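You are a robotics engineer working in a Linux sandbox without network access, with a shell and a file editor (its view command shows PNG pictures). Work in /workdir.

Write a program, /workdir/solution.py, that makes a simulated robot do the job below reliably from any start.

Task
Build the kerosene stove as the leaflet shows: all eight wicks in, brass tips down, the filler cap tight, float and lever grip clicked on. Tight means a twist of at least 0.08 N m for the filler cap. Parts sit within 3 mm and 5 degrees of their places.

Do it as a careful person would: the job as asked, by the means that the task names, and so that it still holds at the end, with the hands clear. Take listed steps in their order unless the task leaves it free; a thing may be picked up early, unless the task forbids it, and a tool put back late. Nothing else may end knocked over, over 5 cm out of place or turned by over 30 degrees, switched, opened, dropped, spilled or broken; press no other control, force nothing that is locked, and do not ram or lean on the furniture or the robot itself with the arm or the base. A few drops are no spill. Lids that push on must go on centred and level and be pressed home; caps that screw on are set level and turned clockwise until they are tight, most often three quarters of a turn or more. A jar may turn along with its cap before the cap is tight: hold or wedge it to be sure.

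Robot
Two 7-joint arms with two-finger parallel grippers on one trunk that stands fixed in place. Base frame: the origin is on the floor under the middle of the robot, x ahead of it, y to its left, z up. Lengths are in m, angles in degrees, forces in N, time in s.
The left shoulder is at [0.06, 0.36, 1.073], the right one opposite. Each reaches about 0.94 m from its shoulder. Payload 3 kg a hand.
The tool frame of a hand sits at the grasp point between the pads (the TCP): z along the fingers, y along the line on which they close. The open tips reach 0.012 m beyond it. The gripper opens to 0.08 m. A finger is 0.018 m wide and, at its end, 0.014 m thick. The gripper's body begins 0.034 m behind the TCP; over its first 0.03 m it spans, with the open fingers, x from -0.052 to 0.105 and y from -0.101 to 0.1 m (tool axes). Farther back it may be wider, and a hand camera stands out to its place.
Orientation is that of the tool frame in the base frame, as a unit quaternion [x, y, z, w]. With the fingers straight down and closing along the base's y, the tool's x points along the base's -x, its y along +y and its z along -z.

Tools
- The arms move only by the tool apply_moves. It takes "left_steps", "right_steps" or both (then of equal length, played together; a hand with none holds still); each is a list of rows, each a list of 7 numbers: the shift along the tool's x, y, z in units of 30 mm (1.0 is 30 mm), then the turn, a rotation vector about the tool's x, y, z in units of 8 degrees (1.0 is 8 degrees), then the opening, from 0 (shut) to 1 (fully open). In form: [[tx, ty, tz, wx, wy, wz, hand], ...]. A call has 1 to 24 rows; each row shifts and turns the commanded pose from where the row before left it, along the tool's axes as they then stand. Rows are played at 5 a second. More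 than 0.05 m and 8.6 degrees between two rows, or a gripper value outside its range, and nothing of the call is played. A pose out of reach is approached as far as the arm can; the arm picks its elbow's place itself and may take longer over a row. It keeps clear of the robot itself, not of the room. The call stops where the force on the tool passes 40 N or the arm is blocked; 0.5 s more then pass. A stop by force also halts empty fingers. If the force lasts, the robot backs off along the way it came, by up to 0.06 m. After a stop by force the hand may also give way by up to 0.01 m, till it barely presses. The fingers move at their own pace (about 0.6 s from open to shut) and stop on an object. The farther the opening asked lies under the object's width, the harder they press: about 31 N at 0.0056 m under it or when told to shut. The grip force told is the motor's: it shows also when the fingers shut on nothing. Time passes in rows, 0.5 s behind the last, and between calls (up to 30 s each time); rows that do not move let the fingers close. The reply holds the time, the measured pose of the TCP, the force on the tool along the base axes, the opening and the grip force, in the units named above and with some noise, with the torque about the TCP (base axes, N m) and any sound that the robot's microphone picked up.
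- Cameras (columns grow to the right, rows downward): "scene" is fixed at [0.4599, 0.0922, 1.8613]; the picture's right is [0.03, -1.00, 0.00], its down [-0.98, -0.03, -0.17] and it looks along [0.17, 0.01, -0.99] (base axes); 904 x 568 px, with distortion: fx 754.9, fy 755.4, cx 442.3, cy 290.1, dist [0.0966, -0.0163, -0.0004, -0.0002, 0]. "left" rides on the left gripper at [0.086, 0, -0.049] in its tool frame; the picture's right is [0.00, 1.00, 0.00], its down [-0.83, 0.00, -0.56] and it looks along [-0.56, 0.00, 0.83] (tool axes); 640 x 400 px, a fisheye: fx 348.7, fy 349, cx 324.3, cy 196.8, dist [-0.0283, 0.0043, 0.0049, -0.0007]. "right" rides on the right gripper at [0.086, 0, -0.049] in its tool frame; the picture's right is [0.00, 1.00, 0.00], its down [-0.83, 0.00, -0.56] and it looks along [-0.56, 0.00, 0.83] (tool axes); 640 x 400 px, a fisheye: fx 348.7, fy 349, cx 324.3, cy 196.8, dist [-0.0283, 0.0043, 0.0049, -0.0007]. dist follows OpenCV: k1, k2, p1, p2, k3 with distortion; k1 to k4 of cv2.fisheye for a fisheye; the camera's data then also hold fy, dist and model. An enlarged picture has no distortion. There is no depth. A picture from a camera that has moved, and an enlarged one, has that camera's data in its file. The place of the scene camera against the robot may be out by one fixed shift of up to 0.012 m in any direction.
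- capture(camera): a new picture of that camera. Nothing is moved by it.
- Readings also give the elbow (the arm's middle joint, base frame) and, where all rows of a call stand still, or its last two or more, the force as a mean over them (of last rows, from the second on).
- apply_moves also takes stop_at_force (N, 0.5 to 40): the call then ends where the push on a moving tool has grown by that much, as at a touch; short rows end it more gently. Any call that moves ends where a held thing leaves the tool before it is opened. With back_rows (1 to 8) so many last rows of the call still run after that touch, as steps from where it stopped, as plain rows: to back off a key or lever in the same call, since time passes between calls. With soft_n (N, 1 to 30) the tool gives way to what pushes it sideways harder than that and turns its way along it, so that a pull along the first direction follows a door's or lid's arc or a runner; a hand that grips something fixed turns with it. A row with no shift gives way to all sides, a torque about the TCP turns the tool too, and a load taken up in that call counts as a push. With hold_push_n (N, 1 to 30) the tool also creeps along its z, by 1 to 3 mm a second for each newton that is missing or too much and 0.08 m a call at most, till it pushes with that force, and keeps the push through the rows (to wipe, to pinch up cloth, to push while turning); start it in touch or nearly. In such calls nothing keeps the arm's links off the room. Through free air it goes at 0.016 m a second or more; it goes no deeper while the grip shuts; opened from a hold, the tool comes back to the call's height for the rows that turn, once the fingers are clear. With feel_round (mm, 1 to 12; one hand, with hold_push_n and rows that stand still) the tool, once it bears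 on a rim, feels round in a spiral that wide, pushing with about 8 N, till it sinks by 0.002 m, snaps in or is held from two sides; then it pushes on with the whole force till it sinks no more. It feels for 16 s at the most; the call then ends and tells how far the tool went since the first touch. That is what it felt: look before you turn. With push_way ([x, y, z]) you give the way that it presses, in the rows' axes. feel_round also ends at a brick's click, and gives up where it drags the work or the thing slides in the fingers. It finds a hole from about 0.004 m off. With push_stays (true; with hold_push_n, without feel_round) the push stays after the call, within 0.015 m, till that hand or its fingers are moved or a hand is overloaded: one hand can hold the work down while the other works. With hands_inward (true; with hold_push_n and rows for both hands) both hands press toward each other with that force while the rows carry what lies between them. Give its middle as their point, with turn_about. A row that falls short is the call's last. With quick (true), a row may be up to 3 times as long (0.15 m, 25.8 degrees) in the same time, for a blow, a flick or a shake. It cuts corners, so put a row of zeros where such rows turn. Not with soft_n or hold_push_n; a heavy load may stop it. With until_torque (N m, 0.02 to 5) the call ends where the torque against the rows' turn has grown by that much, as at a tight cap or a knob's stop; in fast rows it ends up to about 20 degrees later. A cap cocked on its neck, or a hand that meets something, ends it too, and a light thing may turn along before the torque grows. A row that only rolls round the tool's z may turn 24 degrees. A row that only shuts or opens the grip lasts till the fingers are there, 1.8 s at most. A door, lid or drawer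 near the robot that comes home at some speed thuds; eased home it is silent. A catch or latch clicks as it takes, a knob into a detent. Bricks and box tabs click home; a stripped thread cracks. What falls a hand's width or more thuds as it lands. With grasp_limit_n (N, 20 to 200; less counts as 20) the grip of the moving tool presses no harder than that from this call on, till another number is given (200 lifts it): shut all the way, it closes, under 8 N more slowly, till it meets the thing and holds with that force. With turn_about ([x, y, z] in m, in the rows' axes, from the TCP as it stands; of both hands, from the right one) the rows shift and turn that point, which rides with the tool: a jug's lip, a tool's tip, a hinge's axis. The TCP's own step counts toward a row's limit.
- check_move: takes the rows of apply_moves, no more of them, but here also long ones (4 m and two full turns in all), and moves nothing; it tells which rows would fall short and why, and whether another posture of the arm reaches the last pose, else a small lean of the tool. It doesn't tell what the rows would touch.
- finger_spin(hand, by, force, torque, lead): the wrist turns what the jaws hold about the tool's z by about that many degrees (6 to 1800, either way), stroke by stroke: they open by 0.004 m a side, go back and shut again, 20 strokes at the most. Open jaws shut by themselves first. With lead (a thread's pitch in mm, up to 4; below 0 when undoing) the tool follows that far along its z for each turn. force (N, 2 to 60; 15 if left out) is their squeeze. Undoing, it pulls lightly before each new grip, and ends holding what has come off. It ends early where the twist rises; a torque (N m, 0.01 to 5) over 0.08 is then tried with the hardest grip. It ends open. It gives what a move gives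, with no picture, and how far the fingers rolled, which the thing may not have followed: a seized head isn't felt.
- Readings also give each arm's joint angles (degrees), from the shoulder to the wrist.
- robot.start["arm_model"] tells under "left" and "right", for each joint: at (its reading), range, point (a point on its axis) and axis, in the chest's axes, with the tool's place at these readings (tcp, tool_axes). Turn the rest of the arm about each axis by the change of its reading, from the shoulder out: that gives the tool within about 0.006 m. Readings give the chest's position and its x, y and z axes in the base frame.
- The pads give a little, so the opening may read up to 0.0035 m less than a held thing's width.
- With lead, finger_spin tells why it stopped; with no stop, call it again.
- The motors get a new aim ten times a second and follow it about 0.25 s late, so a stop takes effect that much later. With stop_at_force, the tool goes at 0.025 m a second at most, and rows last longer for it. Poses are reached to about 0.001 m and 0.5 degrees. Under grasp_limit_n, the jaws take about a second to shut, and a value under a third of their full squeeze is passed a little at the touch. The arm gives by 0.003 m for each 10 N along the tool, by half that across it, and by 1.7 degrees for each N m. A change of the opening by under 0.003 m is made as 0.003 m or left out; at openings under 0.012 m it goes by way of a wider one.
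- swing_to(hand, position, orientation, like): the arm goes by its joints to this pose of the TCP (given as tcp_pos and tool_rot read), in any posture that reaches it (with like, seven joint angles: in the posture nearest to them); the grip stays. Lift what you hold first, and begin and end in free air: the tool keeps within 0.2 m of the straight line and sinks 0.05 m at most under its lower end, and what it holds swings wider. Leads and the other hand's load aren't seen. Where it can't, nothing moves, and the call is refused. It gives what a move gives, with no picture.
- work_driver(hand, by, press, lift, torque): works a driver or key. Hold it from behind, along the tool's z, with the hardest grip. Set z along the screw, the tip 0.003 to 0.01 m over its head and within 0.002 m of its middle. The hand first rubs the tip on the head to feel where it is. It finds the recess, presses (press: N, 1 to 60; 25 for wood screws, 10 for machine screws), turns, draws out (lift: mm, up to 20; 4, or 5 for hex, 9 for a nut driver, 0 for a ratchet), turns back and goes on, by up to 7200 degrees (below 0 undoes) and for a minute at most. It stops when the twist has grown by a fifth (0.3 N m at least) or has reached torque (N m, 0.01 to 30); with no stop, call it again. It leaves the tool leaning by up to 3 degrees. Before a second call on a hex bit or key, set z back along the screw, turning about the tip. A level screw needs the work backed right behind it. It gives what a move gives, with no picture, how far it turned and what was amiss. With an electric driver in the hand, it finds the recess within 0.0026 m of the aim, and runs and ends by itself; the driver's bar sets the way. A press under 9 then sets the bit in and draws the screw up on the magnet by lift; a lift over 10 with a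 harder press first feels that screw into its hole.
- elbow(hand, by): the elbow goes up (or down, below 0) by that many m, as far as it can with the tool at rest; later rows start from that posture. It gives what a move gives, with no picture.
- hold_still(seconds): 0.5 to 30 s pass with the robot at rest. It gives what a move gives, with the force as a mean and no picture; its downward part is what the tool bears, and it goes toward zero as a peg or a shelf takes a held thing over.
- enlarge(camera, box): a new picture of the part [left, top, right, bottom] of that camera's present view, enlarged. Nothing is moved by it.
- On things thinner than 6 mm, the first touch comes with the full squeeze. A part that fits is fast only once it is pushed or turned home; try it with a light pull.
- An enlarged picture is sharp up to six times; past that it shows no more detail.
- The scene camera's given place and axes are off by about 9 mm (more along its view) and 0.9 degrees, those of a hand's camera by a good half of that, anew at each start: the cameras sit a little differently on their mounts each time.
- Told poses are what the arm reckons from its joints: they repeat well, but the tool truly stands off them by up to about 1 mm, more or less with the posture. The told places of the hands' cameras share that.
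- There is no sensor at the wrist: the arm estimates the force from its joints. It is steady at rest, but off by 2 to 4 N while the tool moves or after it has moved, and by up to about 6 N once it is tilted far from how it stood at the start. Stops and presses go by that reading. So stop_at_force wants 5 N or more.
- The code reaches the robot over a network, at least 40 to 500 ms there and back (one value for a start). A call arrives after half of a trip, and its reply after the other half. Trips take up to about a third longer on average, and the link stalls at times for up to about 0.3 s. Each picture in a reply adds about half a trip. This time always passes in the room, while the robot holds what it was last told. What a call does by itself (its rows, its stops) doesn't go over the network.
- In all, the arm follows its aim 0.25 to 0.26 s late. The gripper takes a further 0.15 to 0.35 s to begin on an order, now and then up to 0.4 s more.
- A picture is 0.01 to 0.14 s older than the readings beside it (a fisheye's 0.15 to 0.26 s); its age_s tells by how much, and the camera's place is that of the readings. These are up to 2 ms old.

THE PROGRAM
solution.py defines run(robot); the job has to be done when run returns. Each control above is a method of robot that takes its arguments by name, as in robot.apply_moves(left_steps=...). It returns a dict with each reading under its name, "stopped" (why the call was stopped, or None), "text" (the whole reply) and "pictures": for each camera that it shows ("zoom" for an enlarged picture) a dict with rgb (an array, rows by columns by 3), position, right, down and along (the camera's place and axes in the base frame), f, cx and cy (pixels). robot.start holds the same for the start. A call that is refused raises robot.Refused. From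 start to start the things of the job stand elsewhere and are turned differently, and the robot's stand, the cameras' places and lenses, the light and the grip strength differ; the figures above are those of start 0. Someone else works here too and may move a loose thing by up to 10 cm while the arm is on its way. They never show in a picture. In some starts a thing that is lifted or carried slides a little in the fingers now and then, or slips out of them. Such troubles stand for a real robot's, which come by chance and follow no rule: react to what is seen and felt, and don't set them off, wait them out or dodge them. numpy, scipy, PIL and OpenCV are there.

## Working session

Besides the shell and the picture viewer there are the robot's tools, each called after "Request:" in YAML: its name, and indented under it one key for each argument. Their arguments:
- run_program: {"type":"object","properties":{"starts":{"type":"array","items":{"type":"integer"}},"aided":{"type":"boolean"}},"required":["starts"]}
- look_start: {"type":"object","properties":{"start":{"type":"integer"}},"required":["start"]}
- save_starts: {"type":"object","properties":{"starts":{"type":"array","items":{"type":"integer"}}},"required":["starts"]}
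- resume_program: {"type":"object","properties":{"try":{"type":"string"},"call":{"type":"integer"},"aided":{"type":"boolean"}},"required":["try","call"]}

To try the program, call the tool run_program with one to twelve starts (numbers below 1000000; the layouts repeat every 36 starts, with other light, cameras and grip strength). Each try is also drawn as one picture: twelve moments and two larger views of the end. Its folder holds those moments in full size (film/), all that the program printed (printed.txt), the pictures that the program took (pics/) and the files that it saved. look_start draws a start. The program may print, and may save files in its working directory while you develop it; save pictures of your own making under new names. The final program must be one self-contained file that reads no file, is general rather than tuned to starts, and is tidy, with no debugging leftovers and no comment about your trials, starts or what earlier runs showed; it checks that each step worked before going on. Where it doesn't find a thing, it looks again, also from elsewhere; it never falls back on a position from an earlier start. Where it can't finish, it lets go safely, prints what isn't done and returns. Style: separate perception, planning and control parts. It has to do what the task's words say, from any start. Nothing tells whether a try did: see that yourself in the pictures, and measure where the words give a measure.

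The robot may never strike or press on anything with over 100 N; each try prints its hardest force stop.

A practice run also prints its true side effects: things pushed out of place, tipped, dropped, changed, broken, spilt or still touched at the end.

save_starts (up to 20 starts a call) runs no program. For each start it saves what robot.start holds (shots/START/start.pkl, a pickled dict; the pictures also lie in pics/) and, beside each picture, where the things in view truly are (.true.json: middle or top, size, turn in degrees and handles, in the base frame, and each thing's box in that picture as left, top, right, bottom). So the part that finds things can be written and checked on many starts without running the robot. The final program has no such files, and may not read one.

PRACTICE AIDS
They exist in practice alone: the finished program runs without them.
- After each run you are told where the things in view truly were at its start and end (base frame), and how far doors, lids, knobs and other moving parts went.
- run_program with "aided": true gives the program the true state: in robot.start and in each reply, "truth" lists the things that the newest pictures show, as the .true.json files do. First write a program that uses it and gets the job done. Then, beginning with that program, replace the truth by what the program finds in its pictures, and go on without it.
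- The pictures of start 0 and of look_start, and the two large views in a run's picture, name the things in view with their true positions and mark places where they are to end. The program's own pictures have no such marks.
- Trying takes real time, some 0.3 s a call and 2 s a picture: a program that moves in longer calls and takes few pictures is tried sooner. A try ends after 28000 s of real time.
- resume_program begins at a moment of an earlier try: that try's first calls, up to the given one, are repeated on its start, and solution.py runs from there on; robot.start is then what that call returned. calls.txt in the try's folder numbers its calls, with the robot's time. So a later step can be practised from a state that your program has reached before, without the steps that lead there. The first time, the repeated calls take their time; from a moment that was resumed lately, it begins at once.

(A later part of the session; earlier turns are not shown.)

```bash
cd /workdir && cat src/h_lookout.py src/g_control.py
```

```text
class Lookout:
    """Takes the cameras to where they see what is wanted, and keeps the scene up to date."""

    def __init__(self, scene, planner, mover):
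        self.scene, self.planner, self.mover, self.arms = scene, planner, mover, mover.arms

    def go_and_see(self, target, distance, angle, arms=None, unlike=(), ignored=()):
        """Brings a camera to bear on the target; gives its arm, or None if no hand gets there."""
        for _ in range(3):
            option = self.planner.viewpoint(target, distance, angle, arms, unlike, ignored)
            if option is None:
                break
            try:
                self.mover.travel(option.arm, option.pose)
                return option.arm
            except Replan:
                continue
        return None

    def find_tank(self):
        """Looks down on the table from one place after another till the tank shows."""
        for arm, y in zip(self.arms[::-1] * 2, (-0.05, 0.05, -0.3, 0.3)):
            self.mover.travel(arm, shift(0.47, y, 1.18) @ hand_down(180, 14))
            for middle in green_rings(arm.look(carry(arm.pose @ arm.lens, 0.45 * UP), 0.4)):
                view = arm.look(middle, 0.15)
                pose = view and find_tank(view)
                if pose is not None:
                    return pose
        raise Setback("the tank is not to be seen")

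    def calibrate(self, arm):
        """Finds out how an arm's camera sits, from the fingers and from the tank; gives the tank's pose."""
        arm.mount = np.eye(4)
        arm.set_jaws(FULL_WIDTH)
        centre, views, sightings, tcp = self.scene.tank.pose[:3, 3], [], [], None
        for angle in (35, 35, 5, 25, 40, 15):
            if self.go_and_see(centre + 0.1 * UP, 0.25, angle, [arm], [unit(centre + 0.1 * UP - v.eye) for v in views]):
                view = arm.look(centre + 0.06 * UP, 0.125)
                pose = fit_tank(view, self.scene.tank.pose)
                if score([view], TANK, pose) > 0.4:
                    views.append(view)
                    sightings.append(pose)
                if tcp is None:
                    tcp = find_tcp(arm.look(arm.pose[:3, 3], 0.07))
            if len(views) >= 3:
                mount, tank, miss = calibrate(arm.lens, views, sightings, tcp)
                DBG("calibrated", arm.hand, mount, tank, miss, tcp)
                if miss < 1.5 * MM:
                    arm.mount = mount
                    return tank
        raise Setback(f"the {arm.hand} camera gives no steady view of the tank")

    def get_bearings(self):
        """Finds the tank, and makes both arms and their cameras agree on where it is."""
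        scene = self.scene
        scene.tank.pose, scene.unseen = None, min(arm.pose[2, 3] for arm in self.arms) - 0.06
        scene.tank.pose = self.find_tank()
        scene.unseen = scene.floor + TALLEST
        scene.tank.pose = self.calibrate(self.arms[1])
        offset = (scene.tank.pose - self.calibrate(self.arms[0]))[:3, 3]
        if np.linalg.norm(offset) > 4 * MM:
            raise Setback("the arms disagree on where the tank is")
        self.arms[0].offset += offset

    def survey(self, angle):
        """Views of the whole mat from above."""
        views, centre = [], self.scene.tank.pose[:3, 3] + [-0.07, 0, 0]
        for y in (0.12, 0.36, -0.12, -0.36):
            arm = self.go_and_see(centre + [0, y, 0], 0.44, angle, [self.arms[int(y < 0)]], ignored=self.scene.things())
            if arm:
                views += [arm.look(centre + [0, y + aside, 0], 0.23) for aside in (-0.24, 0, 0.24) if abs(y + aside) < 0.4]
        return [view for view in views if view]

    def close_views(self, part, point):
        """Views of a thing from near by and from different sides."""
        views, distance = [], 0.16 + 1.6 * part.shape.size
        for angle in (42, 42, 30) if part.small else (30, 30):
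            arm = self.go_and_see(point, distance, angle, unlike=[unit(point - view.eye) for view in views], ignored=[part])
            view = arm and arm.look(point, 1.1 * part.shape.size + 0.016)
            if view:
                views.append(view)
        return views

    def inspect(self, part, point):
        """Finds how a small part lies that is near a point; False if it is not there."""
        scene, views = self.scene, self.close_views(part, point)
        poses = any_poses(views, part.shape, point, scene.floor, scene.bodies(part), 6)
        DBG("views", part.name, [v.index for v in views])
        return scene.choose(views, part, poses, 0.5)

    def find_again(self, part):
        """Looks how a part has come to lie that was set down or pushed."""
        if part.small:
            found = self.inspect(part, part.middle)
        else:
            views = self.close_views(part, part.middle)
            found = self.scene.choose(views, part, [part.pose], 0.45) or self.scene.find(views, part)
        if not found:
            raise Setback(f"the {part.name} is not where it was left")

    def take_stock(self):
        """Finds all that is loose on the table, as far as it is not where it was."""
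        scene = self.scene
        loose = [scene.rack, *sorted((p for p in scene.parts if not p.fitted), key=lambda p: (len(p.kind.cues), -p.shape.radius))]
        views = []
        for angle in (0, 25):
            scene.unseen = scene.floor + TALLEST
            views += self.survey(angle)
            if scene.score(views, scene.tank, scene.tank.pose) < 0.5 and not scene.find_tank_again(views):
                missing = [scene.tank.name]
                continue
            for thing in loose:
                DBG("  stock", thing.name, thing.pose is not None and scene.score(views, thing, thing.pose))
                if thing.pose is not None and scene.score(views, thing, thing.pose) < 0.42:
                    thing.lose()
            for thing in (scene.mat, *loose):
                if thing.pose is None and not thing.small:
                    scene.find(views, thing)
            if all(thing.pose is not None for thing in (scene.mat, *loose) if not thing.small):
                scene.unseen = None
                for part in loose:
                    if part.pose is None:
                        any(self.inspect(part, spot) for spot in scene.spots(views, part))
            missing = [thing.name for thing in (scene.mat, *loose) if thing.pose is None]
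            if not missing:
                return
        raise Setback("not to be seen: " + ", ".join(missing))

    def confirm(self, arm, part):
        """Checks from over a part that it still lies as it did; gives the small move that it has made."""
        view = arm.look(part.middle, 1.15 * part.shape.size + 0.008)
        pose, value = self.scene.follow([view], part, 5) if view else (None, 0)
        DBG("confirm", part, pose, value)
        if value < 0.4:
            part.lose()
            self.planner.shunned.append((arm, arm.pose))
            raise Setback(f"the {part.name} is no longer where it was")
        moved, before, part.pose = pose @ inverse(part.pose), part.middle, pose
        if np.linalg.norm(part.middle - before) > 2.5 * MM:
            raise Replan(f"the {part.name} has shifted")
        return moved

    def confirm_tank(self, arm, seat):
        """Checks from over a seat where the tank is."""
        scene = self.scene
        view = arm.look((seat[:3, 3] + scene.tank.middle) / 2, 0.11) or arm.look(seat[:3, 3], 0.11)
        pose, value = scene.follow([view], scene.tank, 8) if view else (None, 0)
        DBG("tank", scene.tank, pose, value)
        if value < 0.35:
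            self.planner.shunned.append((arm, arm.pose))
            raise Setback("the tank is no longer where it was")
        scene.move_tank(pose)

    def both_views(self, arm, part, point, radius):
        """Views of a point near the tank from the working hand and from the resting one."""
        other = self.arms[arm is self.arms[0]]
        views = [arm.look(point, radius)]
        wide = other.look(self.scene.tank.middle + 0.02 * UP, 0.13)
        near = other.look(point, radius)
        if wide and near:
            for view in (wide, near):
                view.hidden_by += [(fingers(arm.width), arm.pose), (PALM, arm.pose), (WRIST, arm.pose)]
            if self.scene.register(wide):
                near.pose[:3, 3] = wide.eye
                views.append(near)
        return [view for view in views if view]

    def check_load(self, arm):
        """Measures how the held part sits in the fingers."""
        part = arm.load
        views = self.both_views(arm, part, part.middle, 1.1 * part.shape.size + 0.008)
        pose, value = self.scene.in_hand(views, part, arm.pose)
        DBG("held", part, pose, value, len(views))
        if value < 0.35:
            arm.swung = True
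            raise Setback(f"the {part.name} is not in the fingers as it should be")
        part.pose, arm.grasp = pose, inverse(pose) @ arm.pose

    def check_seat(self, arm, part, highest):
        """Measures where a part has come to rest on its seat; gives its offset from that, and its lean."""
        seat = self.scene.seat(part)
        self.confirm_tank(arm, seat)
        seat = self.scene.seat(part)
        views = self.both_views(arm, part, carry(seat, part.shape.middle) + highest / 2 * UP, 1.1 * part.shape.size + highest / 2)
        pose, value = self.scene.on_seat(views, part, highest)
        DBG("seat", part, pose, value, len(views))
        if value < 0.4:
            part.lose()
            raise Setback(f"the {part.name} is not on its seat")
        part.pose = pose
        return part.middle - carry(seat, part.shape.middle), lean(pose)


# ======================================================================================
# Control
# ======================================================================================

CAP_SQUEEZE, FULL_SQUEEZE = 26, 200         # N; with the first the pads slip on the tight cap before the tank turns
TIGHT = 0.08                                # N m
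STRAY = 0.1                                 # how far someone may have moved a loose part
PATIENCE = 30                               # steps in a row that fit no part; a setback counts as three


class Setback(Exception):
    """A step did not work; the job takes stock and tries again."""


class Replan(Exception):
    """A plan turned out not to fit; the job makes another."""


class Arm:
    """One arm with its gripper and camera, and its latest readings."""

    def __init__(self, robot, hand):
        self.robot, self.hand = robot, hand
        self.offset, self.mount = np.zeros(3), np.eye(4)
        self.load = self.grasp = None
        self.clicked = self.swung = False
        self.read(robot.start)
        chest = frame(np.array(robot.start["chest axes"]).T, robot.start["chest position"])
        self.kinematics = Kinematics(robot.start["arm_model"][hand], chest, self.pose)
        self.fisheye = robot.start["pictures"][hand]
        self.lens = inverse(self.pose) @ camera_pose(self.fisheye)
        self.opening = self.width

    def read(self, reply):
        def value(name):
            return np.array(reply[f"{self.hand}_{name}"], float)
        self.pose = frame(Rotation.from_quat(value("tool_rot")).as_matrix(), value("tcp_pos") + self.offset)
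        self.joints, self.width = value("joint angles"), float(value("gripper_width"))
        self.force, self.torque = value("wrist_force"), value("torque")
        self.stopped = reply["stopped"]
        self.clicked |= any(sound in str(reply.get("heard")) for sound in ("snap", "click"))
        self.settled = False
        if self.load:
            self.load.pose = self.pose @ inverse(self.grasp)
            self.check_hold()

    def rows(self, poses, start=None):
        poses = np.array([self.pose if start is None else start, *poses])
        steps = untwist(inverse(poses[:-1]) @ poses[1:]) / np.repeat([0.03, np.radians(8)], 3)
        return [[*map(float, step), float(np.clip(self.opening / FULL_WIDTH, 0, 1))] for step in steps]

    def can_follow(self, poses):
        reply = self.robot.check_move(**{self.hand + "_steps": self.rows(poses[::-(len(poses) // 24 + 1)][::-1])})
        return not any("fall short" in key for key in reply)

    def follow(self, poses, start=None, **options):
        """Moves the tool through the poses; False if it was stopped on the way."""
        rows = self.rows(poses, start)
        for first in range(0, len(rows), 24):
            self.read(self.robot.apply_moves(**{self.hand + "_steps": rows[first:first + 24]}, **options))
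            if self.stopped:
                return False
        return True

    def glide(self, goal, pace=STEADY, **options):
        return self.follow(paced(straight(self.pose, goal), pace), **options)

    def swing(self, pose, joints):
        self.read(self.robot.swing_to(hand=self.hand, position=pose[:3, 3].tolist(), like=joints.tolist(),
                                      orientation=Rotation.from_matrix(pose[:3, :3]).as_quat().tolist()))

    def set_jaws(self, opening, **options):
        self.opening = opening
        self.follow([self.pose], **options)

    def holds(self, part, grasp):
        """Whether the opening is what it is with that part held so."""
        return -3.5 * MM < self.width - thickness(part, grasp) < 2.5 * MM

    def check_hold(self):
        """Tells whether the load is still between the pads as it was."""
        part = self.load
        if "left the tool" in str(self.stopped) or self.width < 1 * MM and not self.holds(part, self.grasp):
            self.load = None
            part.lose()
            raise Setback(f"the {part.name} has slipped out of the fingers")
        if not (self.swung or self.holds(part, self.grasp)):
            self.swung = True
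            raise Setback(f"the {part.name} has turned in the fingers")

    def cargo(self):
        """Points all over the load in the tool frame, and wherever it may be if it has swung in the fingers."""
        points = carry(inverse(self.grasp), self.load.shape.skin(6 * MM)) if self.load else np.zeros((0, 3))
        if self.swung:
            nod, roll = grid(*[np.arange(-90, 91, 22.5)] * 2)
            points = np.vstack([points, *carry(turn("y", nod) @ turn("x", roll), points[::29])])
        return points

    def settle(self):
        if not self.settled:
            self.read(self.robot.hold_still(seconds=0.5))
            self.settled = True

    def look(self, target, radius):
        """A view of the ball of that radius about the target, or None if it lies outside the camera's picture."""
        self.settle()
        local = carry(inverse(self.pose @ self.lens @ self.mount), target)
        off_axis, (rows, columns) = np.arctan2(np.hypot(*local[:2]), local[2]), self.fisheye["rgb"].shape[:2]
        bent = off_axis * (1 + np.dot(self.fisheye["dist"], off_axis ** np.arange(2, 10, 2)))
        middle = np.array([self.fisheye["cx"], self.fisheye["cy"]]) + self.fisheye["f"] * bent * unit(local[:2])
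        half = self.fisheye["f"] * np.arctan(radius / np.linalg.norm(local))
        box = np.clip([middle - half, middle + half], 0, [columns, rows]).round().astype(int)
        if off_axis > 1.3 or np.any(box[1] - box[0] < max(0.7 * half, 12)):
            return None
        picture = self.robot.enlarge(camera=self.hand, box=box.ravel().tolist())["pictures"]["zoom"]
        return View(picture, self.pose, self.lens, self.mount, self.width)


class Mover:
    """Takes the arms from place to place, one at a time, while the other rests out of the way."""

    def __init__(self, arms, planner):
        self.arms, self.planner = arms, planner

    def rest(self, arm):
        """Takes an arm to its resting place and unwinds its joints there."""
        goal = rest_pose(arm.hand)
        if np.linalg.norm((arm.pose - goal)[:3, 3]) > 0.02:
            self.drive(arm, self.planner.route(arm, goal, STRAY) or self.planner.route(arm, goal))
        joints = arm.kinematics.solve(goal[None])[0][0]
        if np.abs(arm.joints - joints).max() > 30:
            arm.swing(goal, joints)
        if not arm.load and arm.opening < FULL_WIDTH:
            arm.set_jaws(FULL_WIDTH)

    def travel(self, arm, goal, onward=None, opening=None):
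        """Takes an arm to the goal, in a posture from which it also reaches the pose `onward`."""
        for other in self.arms:
            if other is not arm:
                self.rest(other)
        beyond = [] if onward is None else [straight(goal, onward)]
        for _ in range(2):
            if opening is not None:
                arm.set_jaws(opening)
            for stray in (STRAY, 0):
                route = self.planner.route(arm, goal, stray)
                if route and arm.can_follow(np.vstack([paced(way, FAST) for way in (*route, *beyond) if way])):
                    return self.drive(arm, route)
            self.rest(arm)
        self.planner.shunned.append((arm, goal if onward is None else onward))
        raise Replan(f"the {arm.hand} arm cannot get there")

    def drive(self, arm, route):
        if route is None:
            raise Setback(f"the {arm.hand} arm has no free way")
        for way, pace, guard in zip(route, (STEADY, FAST, STEADY), ({}, {}, {"stop_at_force": 15} if arm.load else {})):
            ends = way(np.array([0.0, 1.0])) if way else None
            if way and np.abs(ends[1] - ends[0]).max() > 1 * MM and not arm.follow(paced(way, pace), ends[0], **guard):
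                raise Setback(f"the {arm.hand} arm was stopped: {arm.stopped}")
```

```bash
cd /workdir && cat src/y_job.py
```

```text
class Fitter:
    """Takes, carries, sets down, presses and screws."""

    def __init__(self, scene, planner, mover, lookout):
        self.scene, self.planner, self.mover, self.lookout = scene, planner, mover, lookout

    def above(self, arm, goal, gap=0.018):
        """The pose over a goal in which the fingers and their load are clear of all beneath."""
        points = np.vstack([fingers(arm.width).skin(6 * MM), arm.cargo()])
        return self.planner.hover(goal, points, self.scene.pillars(arm.load), gap)

    def lower(self, arm, goal, force=12):
        """Goes straight down to a goal in stages, each of which mends the last one's error; False at a touch."""
        height = arm.pose[2, 3] - goal[2, 3]
        stages = [rise for rise in (height - 4 * MM, height - 14 * MM, 5 * MM) if rise >= 5 * MM]
        return all(arm.glide(raised(goal, rise), SLOW, stop_at_force=force) for rise in (*sorted(stages)[::-1], 0))

    def rise(self, arm, pose):
        """Goes straight up to the height of a pose."""
        if not arm.glide(raised(arm.pose, max(pose[2, 3] - arm.pose[2, 3], 0)), 1.5 * SLOW):
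            raise Setback(f"the {arm.hand} arm was stopped: {arm.stopped}")

    def descend(self, arm, goal, part):
        """Brings the empty fingers down beside a part."""
        start = arm.pose
        if not self.lower(arm, goal):
            self.planner.shunned.append((arm, goal))
            self.rise(arm, start)
            raise Setback(f"the hand met something on its way down to the {part.name}")

    def take(self, move):
        arm, part = move.arm, move.part
        opening = thickness(part, move.grasp, part.kind.play[0])
        self.mover.travel(arm, over(move.pick, opening, part), move.pick, opening)
        self.descend(arm, self.lookout.confirm(arm, part) @ move.pick, part)
        arm.set_jaws(0)
        if not arm.holds(part, move.grasp):
            arm.set_jaws(opening)
            self.planner.shunned.append((arm, move.pick))
            raise Setback(f"the fingers did not close on the {part.name}")
        arm.load, arm.grasp, arm.clicked, arm.swung = part, move.grasp, False, False
        self.rise(arm, self.above(arm, arm.pose))

    def bring(self, move):
        """Takes the held part to over its target; gives the pose of the tool that sets it there."""
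        arm, part, goal = move.arm, move.part, move.target @ move.arm.grasp
        for _ in range(4):
            self.mover.travel(arm, self.above(arm, goal, 0.014), goal)
            if move.final:
                self.lookout.confirm_tank(arm, self.scene.seat(part))
            self.lookout.check_load(arm)
            targets, costs = seatings(part, self.scene.seat(part)) if move.final else (move.target[None], 0)
            swing = np.linalg.norm((targets @ arm.grasp - goal)[:, :3, :3], axis=(1, 2))
            option = self.planner.placing(arm, part, arm.grasp, targets, costs + 10 * swing)
            if option is None:
                raise Setback(f"the {part.name} cannot be set down as it is held")
            strayed, goal = np.abs((option.pose - goal)[:3] * [0.03, 0.03, 0.03, 1]).max(), option.pose
            if strayed < 3 * MM:
                return goal
        raise Setback(f"the {part.name} does not keep still in the fingers")

    def set_down(self, move):
        """Brings the held part down on its target, and aims anew if it meets something on the way."""
        arm, part = move.arm, move.part
        for _ in range(3):
            goal = self.bring(move)
            start = arm.pose
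            if self.lower(arm, goal) or arm.pose[2, 3] - goal[2, 3] < 2.5 * MM:
                return
            self.rise(arm, start)
        raise Setback(f"the {part.name} meets something on its way down")

    def let_go(self, arm):
        part, arm.load = arm.load, None
        arm.set_jaws(thickness(part, arm.grasp, part.kind.play[1]))
        self.rise(arm, over(arm.pose, arm.width, part))

    def put_back(self, move):
        """Sets the held part down where it was taken from."""
        arm = move.arm
        goal = raised(move.source @ arm.grasp, 1 * MM)
        self.rise(arm, self.above(arm, arm.pose))
        self.mover.travel(arm, self.above(arm, goal))
        self.abandon(arm, arm.pose[2, 3] - goal[2, 3])

    def abandon(self, arm, depth=0.3):
        """Sets the held part on whatever is beneath it; how it then lies has to be seen anew."""
        part = arm.load
        self.lower(arm, raised(arm.pose, -depth), force=10)
        self.let_go(arm)
        part.lose()

    def press(self, arm, depth, force):
        """Presses down step by step till there is a click, the force is reached or the hand has sunk by `depth`."""
        arm.settle()
        aim, lowest, before = arm.pose, arm.pose[2, 3] - depth, arm.force
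        for _ in range(15):
            push = arm.force - before
            if arm.clicked or push[2] > force or arm.pose[2, 3] < lowest:
                break
            step = np.array([*(0.2 * MM * push[:2] * (push[2] > 6)), -2.5 * MM])
            if not arm.follow(frame(position=np.outer((0.5, 1), step)) @ aim, aim):
                return
            aim = frame(position=step) @ aim
        DBG("pressed", (arm.pose[2, 3] - lowest - depth) / MM, arm.force - before, arm.clicked)
        arm.follow(paced(straight(aim, arm.pose), SLOW), aim)

    def poke(self, part, force):
        """Presses a part home with the shut fingertips; gives the arm."""
        top = carry(part.pose, part.shape.height * UP)
        depth = max(top[2] - carry(self.scene.seat(part), part.shape.height * UP)[2], 0)
        option = self.planner.poke(part, top - depth * UP)
        if option is None:
            raise Setback(f"no finger gets at the {part.name}")
        arm, touch = option.arm, raised(option.pose, depth)
        self.mover.travel(arm, raised(touch, 0.02), option.pose, opening=0)
        arm.clicked = False
        self.lower(arm, raised(touch, 3 * MM))
        self.press(arm, depth + (8 if part.kind.fixing else 3) * MM, force)
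        self.rise(arm, raised(touch, 0.03))
        arm.set_jaws(0.05)
        return arm

    def strokes(self, part, count):
        """Turns a cap clockwise so many times; gives the arm, the degrees turned and the twists felt."""
        option, arc = self.planner.stroke(part)
        if option is None:
            raise Setback(f"no hand can turn the {part.name}")
        arm, start, kind, twists = option.arm, option.pose, part.kind, []
        opening = (kind.width + kind.play[1]) * MM
        way = about(self.scene.seat(part)[:3, 3], turn("z", -np.linspace(0, arc, 16))) @ start
        self.mover.travel(arm, over(start, opening, part), way[-1], opening)
        self.descend(arm, start, part)
        for _ in range(count):
            arm.glide(start)
            arm.set_jaws(0, grasp_limit_n=CAP_SQUEEZE)
            if not arm.holds(part, inverse(part.pose) @ start):
                arm.set_jaws(opening, grasp_limit_n=FULL_SQUEEZE)
                raise Setback(f"the fingers did not close on the {part.name}")
            for k in range(0, 15, 3):
                arm.follow(way[k + 1:k + 4], way[k])
                twists.append(arm.torque[2])
            arm.set_jaws(opening, grasp_limit_n=FULL_SQUEEZE)
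        self.rise(arm, over(arm.pose, opening, part))
        return arm, count * arc, twists

    def screw(self, part):
        """Screws a cap down its thread and on, till its twist has risen and the pads slip on it."""
        turned, twists = 0, []
        while turned < 2.5 * THREAD_DEGREES:
            arm, degrees, felt = self.strokes(part, 3)
            turned, twists = turned + degrees, twists + felt
            offset, leaning = self.lookout.check_seat(arm, part, THREAD_LENGTH + 6 * MM)
            risen = np.mean(felt[-10:]) - np.mean(twists[:30])
            DBG("strokes", turned, offset / MM, leaning, risen, np.array(felt).reshape(-1, 5).mean(1))
            if leaning > 5 or offset[2] > THREAD_LENGTH + 2.5 * MM:
                raise Setback(f"the {part.name} is cocked on its neck")
            if turned > THREAD_DEGREES + 45 and offset[2] < 1.2 * MM and (risen > TIGHT or turned > 1.7 * THREAD_DEGREES):
                return
        raise Setback(f"the {part.name} does not get tight")

    def shove(self, move):
        arm, part = move.arm, move.part
        self.mover.travel(arm, over(move.start, move.width, part), move.start, move.width)
        self.lookout.confirm(arm, part)
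        self.descend(arm, move.start, part)
        arm.glide(frame(position=move.move + PUSH_GAP * unit(move.move)) @ move.start, 4 * MM, stop_at_force=10)
        pushed = (arm.pose - move.start)[:3, 3] * [1, 1, 0] - PUSH_GAP * unit(move.move)
        arm.glide(frame(position=-2 * MM * unit(move.move)) @ arm.pose, SLOW)
        self.rise(arm, over(arm.pose, move.width, part))
        part.pose = frame(position=pushed) @ part.pose


def over(goal, width, part):
    """The pose over a goal in which the fingertips are above a part."""
    top = carry(part.pose, part.shape.skin())[:, 2].max()
    return raised(goal, max(top + 0.018 - carry(goal, fingers(width).skin())[:, 2].min(), 0.01))


class Job:
    """Fits the parts in the leaflet's order, and takes stock whenever a step goes wrong."""

    def __init__(self, robot):
        self.arms, self.troubles = [Arm(robot, hand) for hand in HANDS], (Setback, robot.Refused)
        self.scene = Scene()
        self.planner = Planner(self.scene, self.arms)
        self.mover = Mover(self.arms, self.planner)
        self.lookout = Lookout(self.scene, self.planner, self.mover)
        self.fitter = Fitter(self.scene, self.planner, self.mover, self.lookout)
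        self.has_bearings = self.has_stock = False

    def next_move(self):
        """A move for one of the parts of the leaflet's first unfinished step."""
        due = [part for part in self.scene.parts if not part.fitted]
        due = [part for part in due if part.kind.step == due[0].kind.step]
        for part in due:
            move = self.planner.next_move(part)
            DBG("move", part, move)
            if move:
                return move
        raise Setback(f"there is no way to take the {due[0].name} to its place")

    def advance(self, move):
        arm, part = move.arm, move.part
        if isinstance(move, Shove):
            self.fitter.shove(move)
            return self.lookout.find_again(part)
        try:
            self.fitter.take(move)
            self.fitter.set_down(move)
        except (Setback, Replan):
            if arm.load:
                self.has_stock = False
                self.fitter.put_back(move)
            raise
        height = part.pose[2, 3] - self.scene.seat(part)[2, 3]
        if move.final and part.kind.fixing == "click":
            self.fitter.press(arm, height + 3 * MM, 24)
        self.fitter.let_go(arm)
        if move.final:
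            self.finish(arm, part, height + 0.012)
        else:
            self.lookout.find_again(part)

    def finish(self, arm, part, highest):
        """Makes sure that a part which was let go over its seat is home and fast."""
        fixing = part.kind.fixing
        for attempt in range(3):
            offset, leaning = self.lookout.check_seat(arm, part, highest)
            DBG("done", part.name, offset / MM, leaning, arm.clicked)
            if np.hypot(*offset[:2]) > 3.3 * MM or leaning > 4.5:
                raise Setback(f"the {part.name} sits askew")
            if fixing == "screw":
                self.fitter.screw(part)
            if fixing == "screw" or abs(offset[2]) < 2 * MM and (arm.clicked or not fixing):
                part.fitted = True
                return
            if attempt == 2 or not (fixing or part.shape is WICK):
                break
            arm = self.fitter.poke(part, 32 if fixing else 12)
        raise Setback(f"the {part.name} does not go home")

    def step(self):
        if not self.has_bearings:
            self.lookout.get_bearings()
            self.has_bearings = True
        elif not self.has_stock:
            self.lookout.take_stock()
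            self.has_stock = True
        else:
            self.advance(self.next_move())

    def withdraw(self):
        """Sets down anything held and takes the hands straight up out of the work."""
        for arm in 2 * self.arms:
            with suppress(*self.troubles):
                if arm.load:
                    self.fitter.abandon(arm)
                if self.has_bearings and arm.pose[2, 3] < self.scene.floor + 0.22:
                    arm.glide(raised(arm.pose, self.scene.floor + 0.23 - arm.pose[2, 3]), SLOW, stop_at_force=15)

    def missing(self):
        return [part.name for part in self.scene.parts if not part.fitted]

    def build(self):
        patience, fewest = PATIENCE, len(self.missing())
        while self.missing() and patience > 0:
            try:
                self.step()
            except Replan as reason:
                print(f"Planning anew: {reason}")
            except self.troubles as reason:
                print(f"Taking stock: {reason}")
                patience, self.has_stock = patience - 2, False
                self.withdraw()
            patience -= 1
            if len(self.missing()) < fewest:
                patience, fewest = PATIENCE, len(self.missing())
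        for arm in self.arms:
            with suppress(*self.troubles):
                self.mover.rest(arm)
        print("Not done: " + ", ".join(self.missing()) if self.missing() else "The stove is built.")


def run(robot):
    Job(robot).build()
```

```bash
cd /workdir && cat src/e_planning.py; cat src/z_dev.py
```

```text
# ======================================================================================
# Planning
# ======================================================================================

FAST, STEADY, SLOW, SINKING = 0.048, 0.02, 0.009, 0.013     # metres a row


class Kinematics:
    """One arm's joints: where they put the tool, and which angles reach a pose with the elbow up."""

    def __init__(self, model, chest, tool):
        self.at, (self.low, self.high) = np.array(model["at"]), np.array(model["range"]).T
        self.points, self.axes = carry(chest, model["point"]), unit(np.array(model["axis"]) @ chest[:3, :3].T)
        self.tool = tool
        swing, stretch, nod, roll = grid(np.arange(-90, 91, 15), (0, 0.5, 1), (-35, 0, 35),
                                         np.arange(self.low[6] + 15, self.high[6], 20))
        self.seeds = np.stack([swing, 70 * stretch - 25, 0 * roll, 150 - 95 * stretch, 0 * roll,
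                               55 + 25 * stretch + nod, roll], 1)
        self.seed_poses = self.forward(self.seeds)[0]

    def forward(self, joints):
        """The tool's pose, and a point on each joint's axis and that axis."""
        pose, points, axes = frame(position=0 * joints[..., :3]), [], []
        for i, (point, axis) in enumerate(zip(self.points, self.axes)):
            points.append(carry(pose, point))
            axes.append(pose[..., :3, :3] @ axis)
            angle, cross = np.radians(joints[..., i] - self.at[i])[..., None, None], np.cross(np.eye(3), axis)
            rotation = np.eye(3) + np.sin(angle) * cross + (1 - np.cos(angle)) * (cross @ cross)
            pose = pose @ frame(rotation, point - rotation @ point)
        return pose @ self.tool, np.stack(points, -2), np.stack(axes, -2)

    def solve(self, poses):
        """Joint angles for a stack of poses, and how strained they are (infinite where none reach)."""
        weights = np.array([0.1, 0.1, 0.1, 1])
        a, b = [(p[:, :3] * weights).reshape(len(p), -1) for p in (poses, self.seed_poses)]
        joints = self.seeds[np.argmin(np.sum(b * b, 1) - 2 * a @ b.T, 1)]
        for k in range(24):
            tool, points, axes = self.forward(joints)
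            rotation = Rotation.from_matrix(poses[:, :3, :3] @ np.swapaxes(tool[:, :3, :3], 1, 2)).as_rotvec()
            miss = np.hstack([poses[:, :3, 3] - tool[:, :3, 3], 0.3 * rotation])
            slopes = np.concatenate([np.cross(axes, tool[:, None, :3, 3] - points), 0.3 * axes], 2)
            pull = np.array([0, 0, 0.003, 0, 0, 0, 0]) * (k < 18)
            gain = slopes @ np.swapaxes(slopes, 1, 2) + np.diag(pull + 0.001)
            step = np.linalg.solve(gain, slopes @ miss[..., None] - (pull * np.radians(joints))[..., None])[..., 0]
            step /= np.maximum(np.abs(step).max(1, keepdims=True) / 0.4, 1)
            joints = np.clip(joints + np.degrees(step), self.low + 4, self.high - 4)
        room = np.minimum(joints - self.low, self.high - joints)
        strain = np.sum(np.clip(1 - room / 25, 0, 1) ** 2, 1) * 2 + (np.maximum(70 - joints[:, 3], 0) / 22) ** 2
        strain += (joints[:, 2] / 40) ** 2 + (joints[:, 4] / 110) ** 2
        return joints, np.where((np.linalg.norm(miss, axis=1) < 2 * MM) & (joints[:, 3] > 40), strain, np.inf)

    def bones(self, joints):
        """Eight points along the forearm, and two along the hand."""
        tool, points, _ = self.forward(joints)
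        elbow, wrist = points[..., 3:4, :], points[..., 5:6, :]
        hand = carry(tool, [[0, 0, -0.2], [0, 0, -0.08]])
        return np.concatenate([elbow + np.linspace(0, 1, 8)[:, None] * (wrist - elbow), hand], -2)


def clearance(points, pillars, enough):
    """For each set of points its least distance from the pillars, counted up to `enough`."""
    flat = points.reshape(-1, 3)
    gaps = np.full(len(flat), enough)
    low = np.flatnonzero(flat[:, 2] < pillars[:, 7].max() + enough)
    low = low[np.argsort(flat[low, 2])]
    xs, ys, zs = flat[low].T.copy()
    for x, y, yaw, length, width, inner, outer, top in pillars:
        count, span = np.searchsorted(zs, top + enough), np.hypot(length, width) + outer + enough
        near = np.flatnonzero((np.abs(xs[:count] - x) < span) & (np.abs(ys[:count] - y) < span))
        (cos, sin), dx, dy = polar(1, yaw), xs[near] - x, ys[near] - y
        out = np.hypot(np.maximum(np.abs(cos * dx + sin * dy) - length, 0),
                       np.maximum(np.abs(cos * dy - sin * dx) - width, 0))
        gap = np.hypot(np.maximum(np.maximum(inner - out, out - outer), 0), np.maximum(zs[near] - top, 0))
        gaps[low[near]] = np.minimum(gaps[low[near]], gap)
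    return gaps.reshape(points.shape[:-1]).min(-1)


def gaps_at(poses, skin, pillars, least, enough):
    """The clearance of a skin at each pose; where that is under `least`, a sparse part of the skin tells."""
    gaps = np.full(len(poses), enough)
    for step in (23, 5, 1):
        open_ = gaps >= least
        if open_.any():
            gaps[open_] = clearance(carry(poses[open_], skin[::step]), pillars, enough if step == 1 else least)
    return gaps


def straight(start, goal, spin=None):
    """The way from start to goal, as a function of the share done; `spin` is its turn about the vertical."""
    if spin is None:
        spin = wrapped(heading(goal @ turn("z", 90)) - heading(start @ turn("z", 90)))
    rest = untwist(inverse(start) @ turn("z", -spin) @ goal)[3:]

    def way(share):
        poses = turn("z", share * spin) @ start @ twist(np.outer(share, [0, 0, 0, *rest]))
        poses[:, :3, 3] = start[:3, 3] + np.outer(share, (goal - start)[:3, 3])
        return poses
    return way


def jointwise(kinematics, start, goal, ends):
    """The way on which all joints turn evenly between the two sets of angles in `ends`."""
    first, last = untwist(inverse(kinematics.forward(ends)[0]) @ np.array([start, goal]))

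    def way(share):
        mix = share[:, None]
        return kinematics.forward(ends[0] + mix * (ends[1] - ends[0]))[0] @ twist(first + mix * (last - first))
    return way


def paced(way, pace):
    """Poses along a way that ease in and out, at most `pace` and 8 degrees apart, and that sink gently."""
    share = np.linspace(0, 1, 41)
    poses = way(share)
    steps = np.linalg.norm(untwist(inverse(poses[:-1]) @ poses[1:]).reshape(-1, 2, 3), axis=2)
    steps = np.column_stack([steps, -np.diff(poses[:, 2, 3])]) / [pace, np.radians(8), SINKING]
    rows = np.concatenate([[0], np.cumsum(steps.max(1) + 1e-6)])
    count = int(np.ceil(rows[-1] + 1.5)) if rows[-1] > 0.5 else 1
    speeds = np.minimum(np.minimum(np.arange(1, count + 1), np.arange(count, 0, -1)) / 2.5, 1)
    return way(np.interp(np.cumsum(speeds) / speeds.sum() * rows[-1], rows, share))


# ---------------------------------------------------------------- development only
import os, pickle, time, json, builtins, traceback, sys
cv2.setNumThreads(1)
_LOG = sys.stdout if "OFFLINE" in globals() else open("log.txt", "w")
_REC = []
TRUTH = {}


def note(*a):
    builtins.print(*a, file=_LOG, flush=True)


def print(*a):
    note("##", *a)
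    builtins.print(*a)


def six(p):
    return (untwist(p) * [1e3, 1e3, 1e3, 57.3, 57.3, 57.3]).round(1).tolist()


NAMES = {"wick": "stove wick", "float": "oil float"}


def vs_truth(part, pose):
    seen = TRUTH.get(NAMES.get(part.name, part.name))
    if not seen or pose is None:
        return ""
    m = carry(pose, part.shape.middle)
    t = min(seen[max(seen)], key=lambda t: np.linalg.norm(m - t["centre"]))
    return f"[true{max(seen) - len(_REC) + 1}: err {((m - t['centre']) * 1e3).round(1).tolist()} tilt {t['tilt']} vs {lean(pose):.1f}]"


def tl(p):
    return f"{heading(p):.0f}/{np.degrees(np.arcsin(p[2, 0])):.0f}"


def DBG(*a):
    r = lambda v: np.round(v, 2).tolist()
    if isinstance(a[0], Thing):
        thing, scores, poses = a
        if thing.shape is not WICK or thing.pose is None:
            note("FOUND", thing.name, r(scores), [round(float(lean(p))) for p in poses], None if thing.pose is None else r(thing.middle * 1e3), vs_truth(thing, thing.pose))
    elif a[0] == "calibrated":
        note("CAL", a[1], six(a[2]), six(a[3]), r(a[4] * 1e3), a[5] is not None)
    elif a[0] in ("confirm", "tank", "held", "seat"):
        thing, pose, value = a[1:4]
        d = "" if pose is None else f"moved {np.round((carry(pose, thing.shape.middle) - thing.middle) * 1e3, 1).tolist()} by {angle_between(pose[:3, 2], thing.pose[:3, 2]):.1f} yaw {wrapped(heading(pose) - heading(thing.pose)):.1f}"
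        note(a[0].upper(), thing.name, r(value), a[4:], d, vs_truth(thing, pose))
    elif a[0] == "move":
        m = a[2]
        note("MOVE", a[1].name, m and (f"SHOVE {m.arm.hand} {m.cost:.1f} {r(m.move * 1e3)} {tl(m.start)} w{m.width}" if isinstance(m, Shove) else f"{m.part.name} {m.arm.hand} {m.cost:.1f} {tl(m.pick)}>{tl(m.target @ m.grasp)} final={m.final}"))
    else:
        note(a[0].upper(), *[r(v) if isinstance(v, (np.ndarray, float)) else v for v in a[1:]])


_JOB, _STATE = [], {}
_job_init = Job.__init__


def _init(self, robot):
    _job_init(self, robot)
    _JOB.append(self)


Job.__init__ = _init


def all_things(scene):
    return [scene.tank, scene.rack, scene.mat, *scene.parts]


def snapshot():
    if not _JOB:
        return None
    job = _JOB[-1]
    things = all_things(job.scene)
    return dict(things=[(None if t.pose is None else t.pose.copy(), t.fitted) for t in things], unseen=job.scene.unseen,
                arms=[(a.mount.copy(), a.offset.copy(), things.index(a.load) if a.load else None, a.grasp, a.lens, a.opening) for a in job.arms])


def restore(job, state):
    things = all_things(job.scene)
    for t, (pose, fitted) in zip(things, state["things"]):
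        t.pose, t.fitted = pose, fitted
    job.scene.unseen = state["unseen"]
    for a, (mount, offset, load, grasp, lens, opening) in zip(job.arms, state["arms"]):
        a.mount, a.offset, a.load, a.grasp, a.lens, a.opening = mount, offset, None if load is None else things[load], grasp, lens, opening


class Tap:
    def __init__(self, robot):
        self._r, self.start, self.Refused, self._t = robot, robot.start, robot.Refused, time.process_time()
        _REC.append(("start", {}, robot.start))

    def __getattr__(self, name):
        def call(**kw):
            cpu = time.process_time() - self._t
            try:
                r = getattr(self._r, name)(**kw)
            except self.Refused as e:
                note(len(_REC), name, "REFUSED", e)
                _REC.append((name, kw, "refused"))
                raise
            slim = dict(r)
            if r.get("pictures"):
                slim["pictures"] = {k: dict(p, rgb=cv2.imencode(".png", p["rgb"], [cv2.IMWRITE_PNG_COMPRESSION, 1])[1]) for k, p in r["pictures"].items()}
            _REC.append((name, kw, slim))
            _STATE[len(_REC) - 1] = snapshot()
            for t in r.get("truth") or []:
                TRUTH.setdefault(t["name"], {})[len(_REC)] = TRUTH.get(t["name"], {}).get(len(_REC), []) + [t]
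            h = kw.get("hand") or kw.get("camera") or ("left" if "left_steps" in kw else "right")
            opts = {k: v for k, v in kw.items() if not k.endswith("_steps") and k not in ("hand", "camera", "position", "orientation", "like", "seconds")}
            text = ""
            if name in ("apply_moves", "swing_to"):
                T = frame(Rotation.from_quat(r[h + "_tool_rot"]).as_matrix(), r[h + "_tcp_pos"])
                text = f"n{len(kw.get(h + '_steps', []))} t{r['t']} {r[h + '_tcp_pos']} yaw{heading(T):.0f} tilt{np.degrees(np.arcsin(T[2, 0])):.0f} q{np.round(r[h + '_joint angles']).astype(int).tolist()} F{r[h + '_wrist_force']} Tz{r[h + '_torque'][2]} w{r[h + '_gripper_width']}"
            if name == "check_move":
                text = str({k: v for k, v in r.items() if "short" in k})[:400]
            if name != "hold_still" and (name != "check_move" or len(text) > 2):
                note(" ", len(_REC) - 1, name[:5], h[0], opts or "", text, ("STOP " + r["stopped"][:150]) if r.get("stopped") else "", ("HEARD " + str(r["heard"])) if r.get("heard") else "", f"cpu{cpu:.1f}" if cpu > 1 else "")
            self._t = time.process_time()
            return r
        return call


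_view_init = View.__init__


def _vinit(self, *a):
    _view_init(self, *a)
    self.index = len(_REC) - 1


View.__init__ = _vinit
_run = run


def resumed(robot, name, call):
    rec = pickle.load(open(f"/workdir/runs/{name}/rec.pkl", "rb"))
    states = pickle.load(open(f"/workdir/runs/{name}/state.pkl", "rb"))
    now, robot.start = robot.start, rec[0][2]
    _REC[:] = rec[:call + 1]
    _STATE.update({k: v for k, v in states.items() if k <= call})
    job = Job(robot)
    restore(job, states[call])
    while "left_tcp_pos" not in rec[call][2]:
        call -= 1
    for a in job.arms:
        a.read(rec[call][2])
    return job


def stock_only(self):
    self.lookout.get_bearings()
    self.lookout.take_stock()


def run(robot):
    try:
        _run(Tap(robot))
    except Exception:
        note(traceback.format_exc())
        builtins.print(traceback.format_exc()[-700:])
    finally:
        pickle.dump(_REC, open("rec.pkl", "wb"))
        pickle.dump(_STATE, open("state.pkl", "wb"))
        builtins.print("cpu", round(time.process_time()))
```

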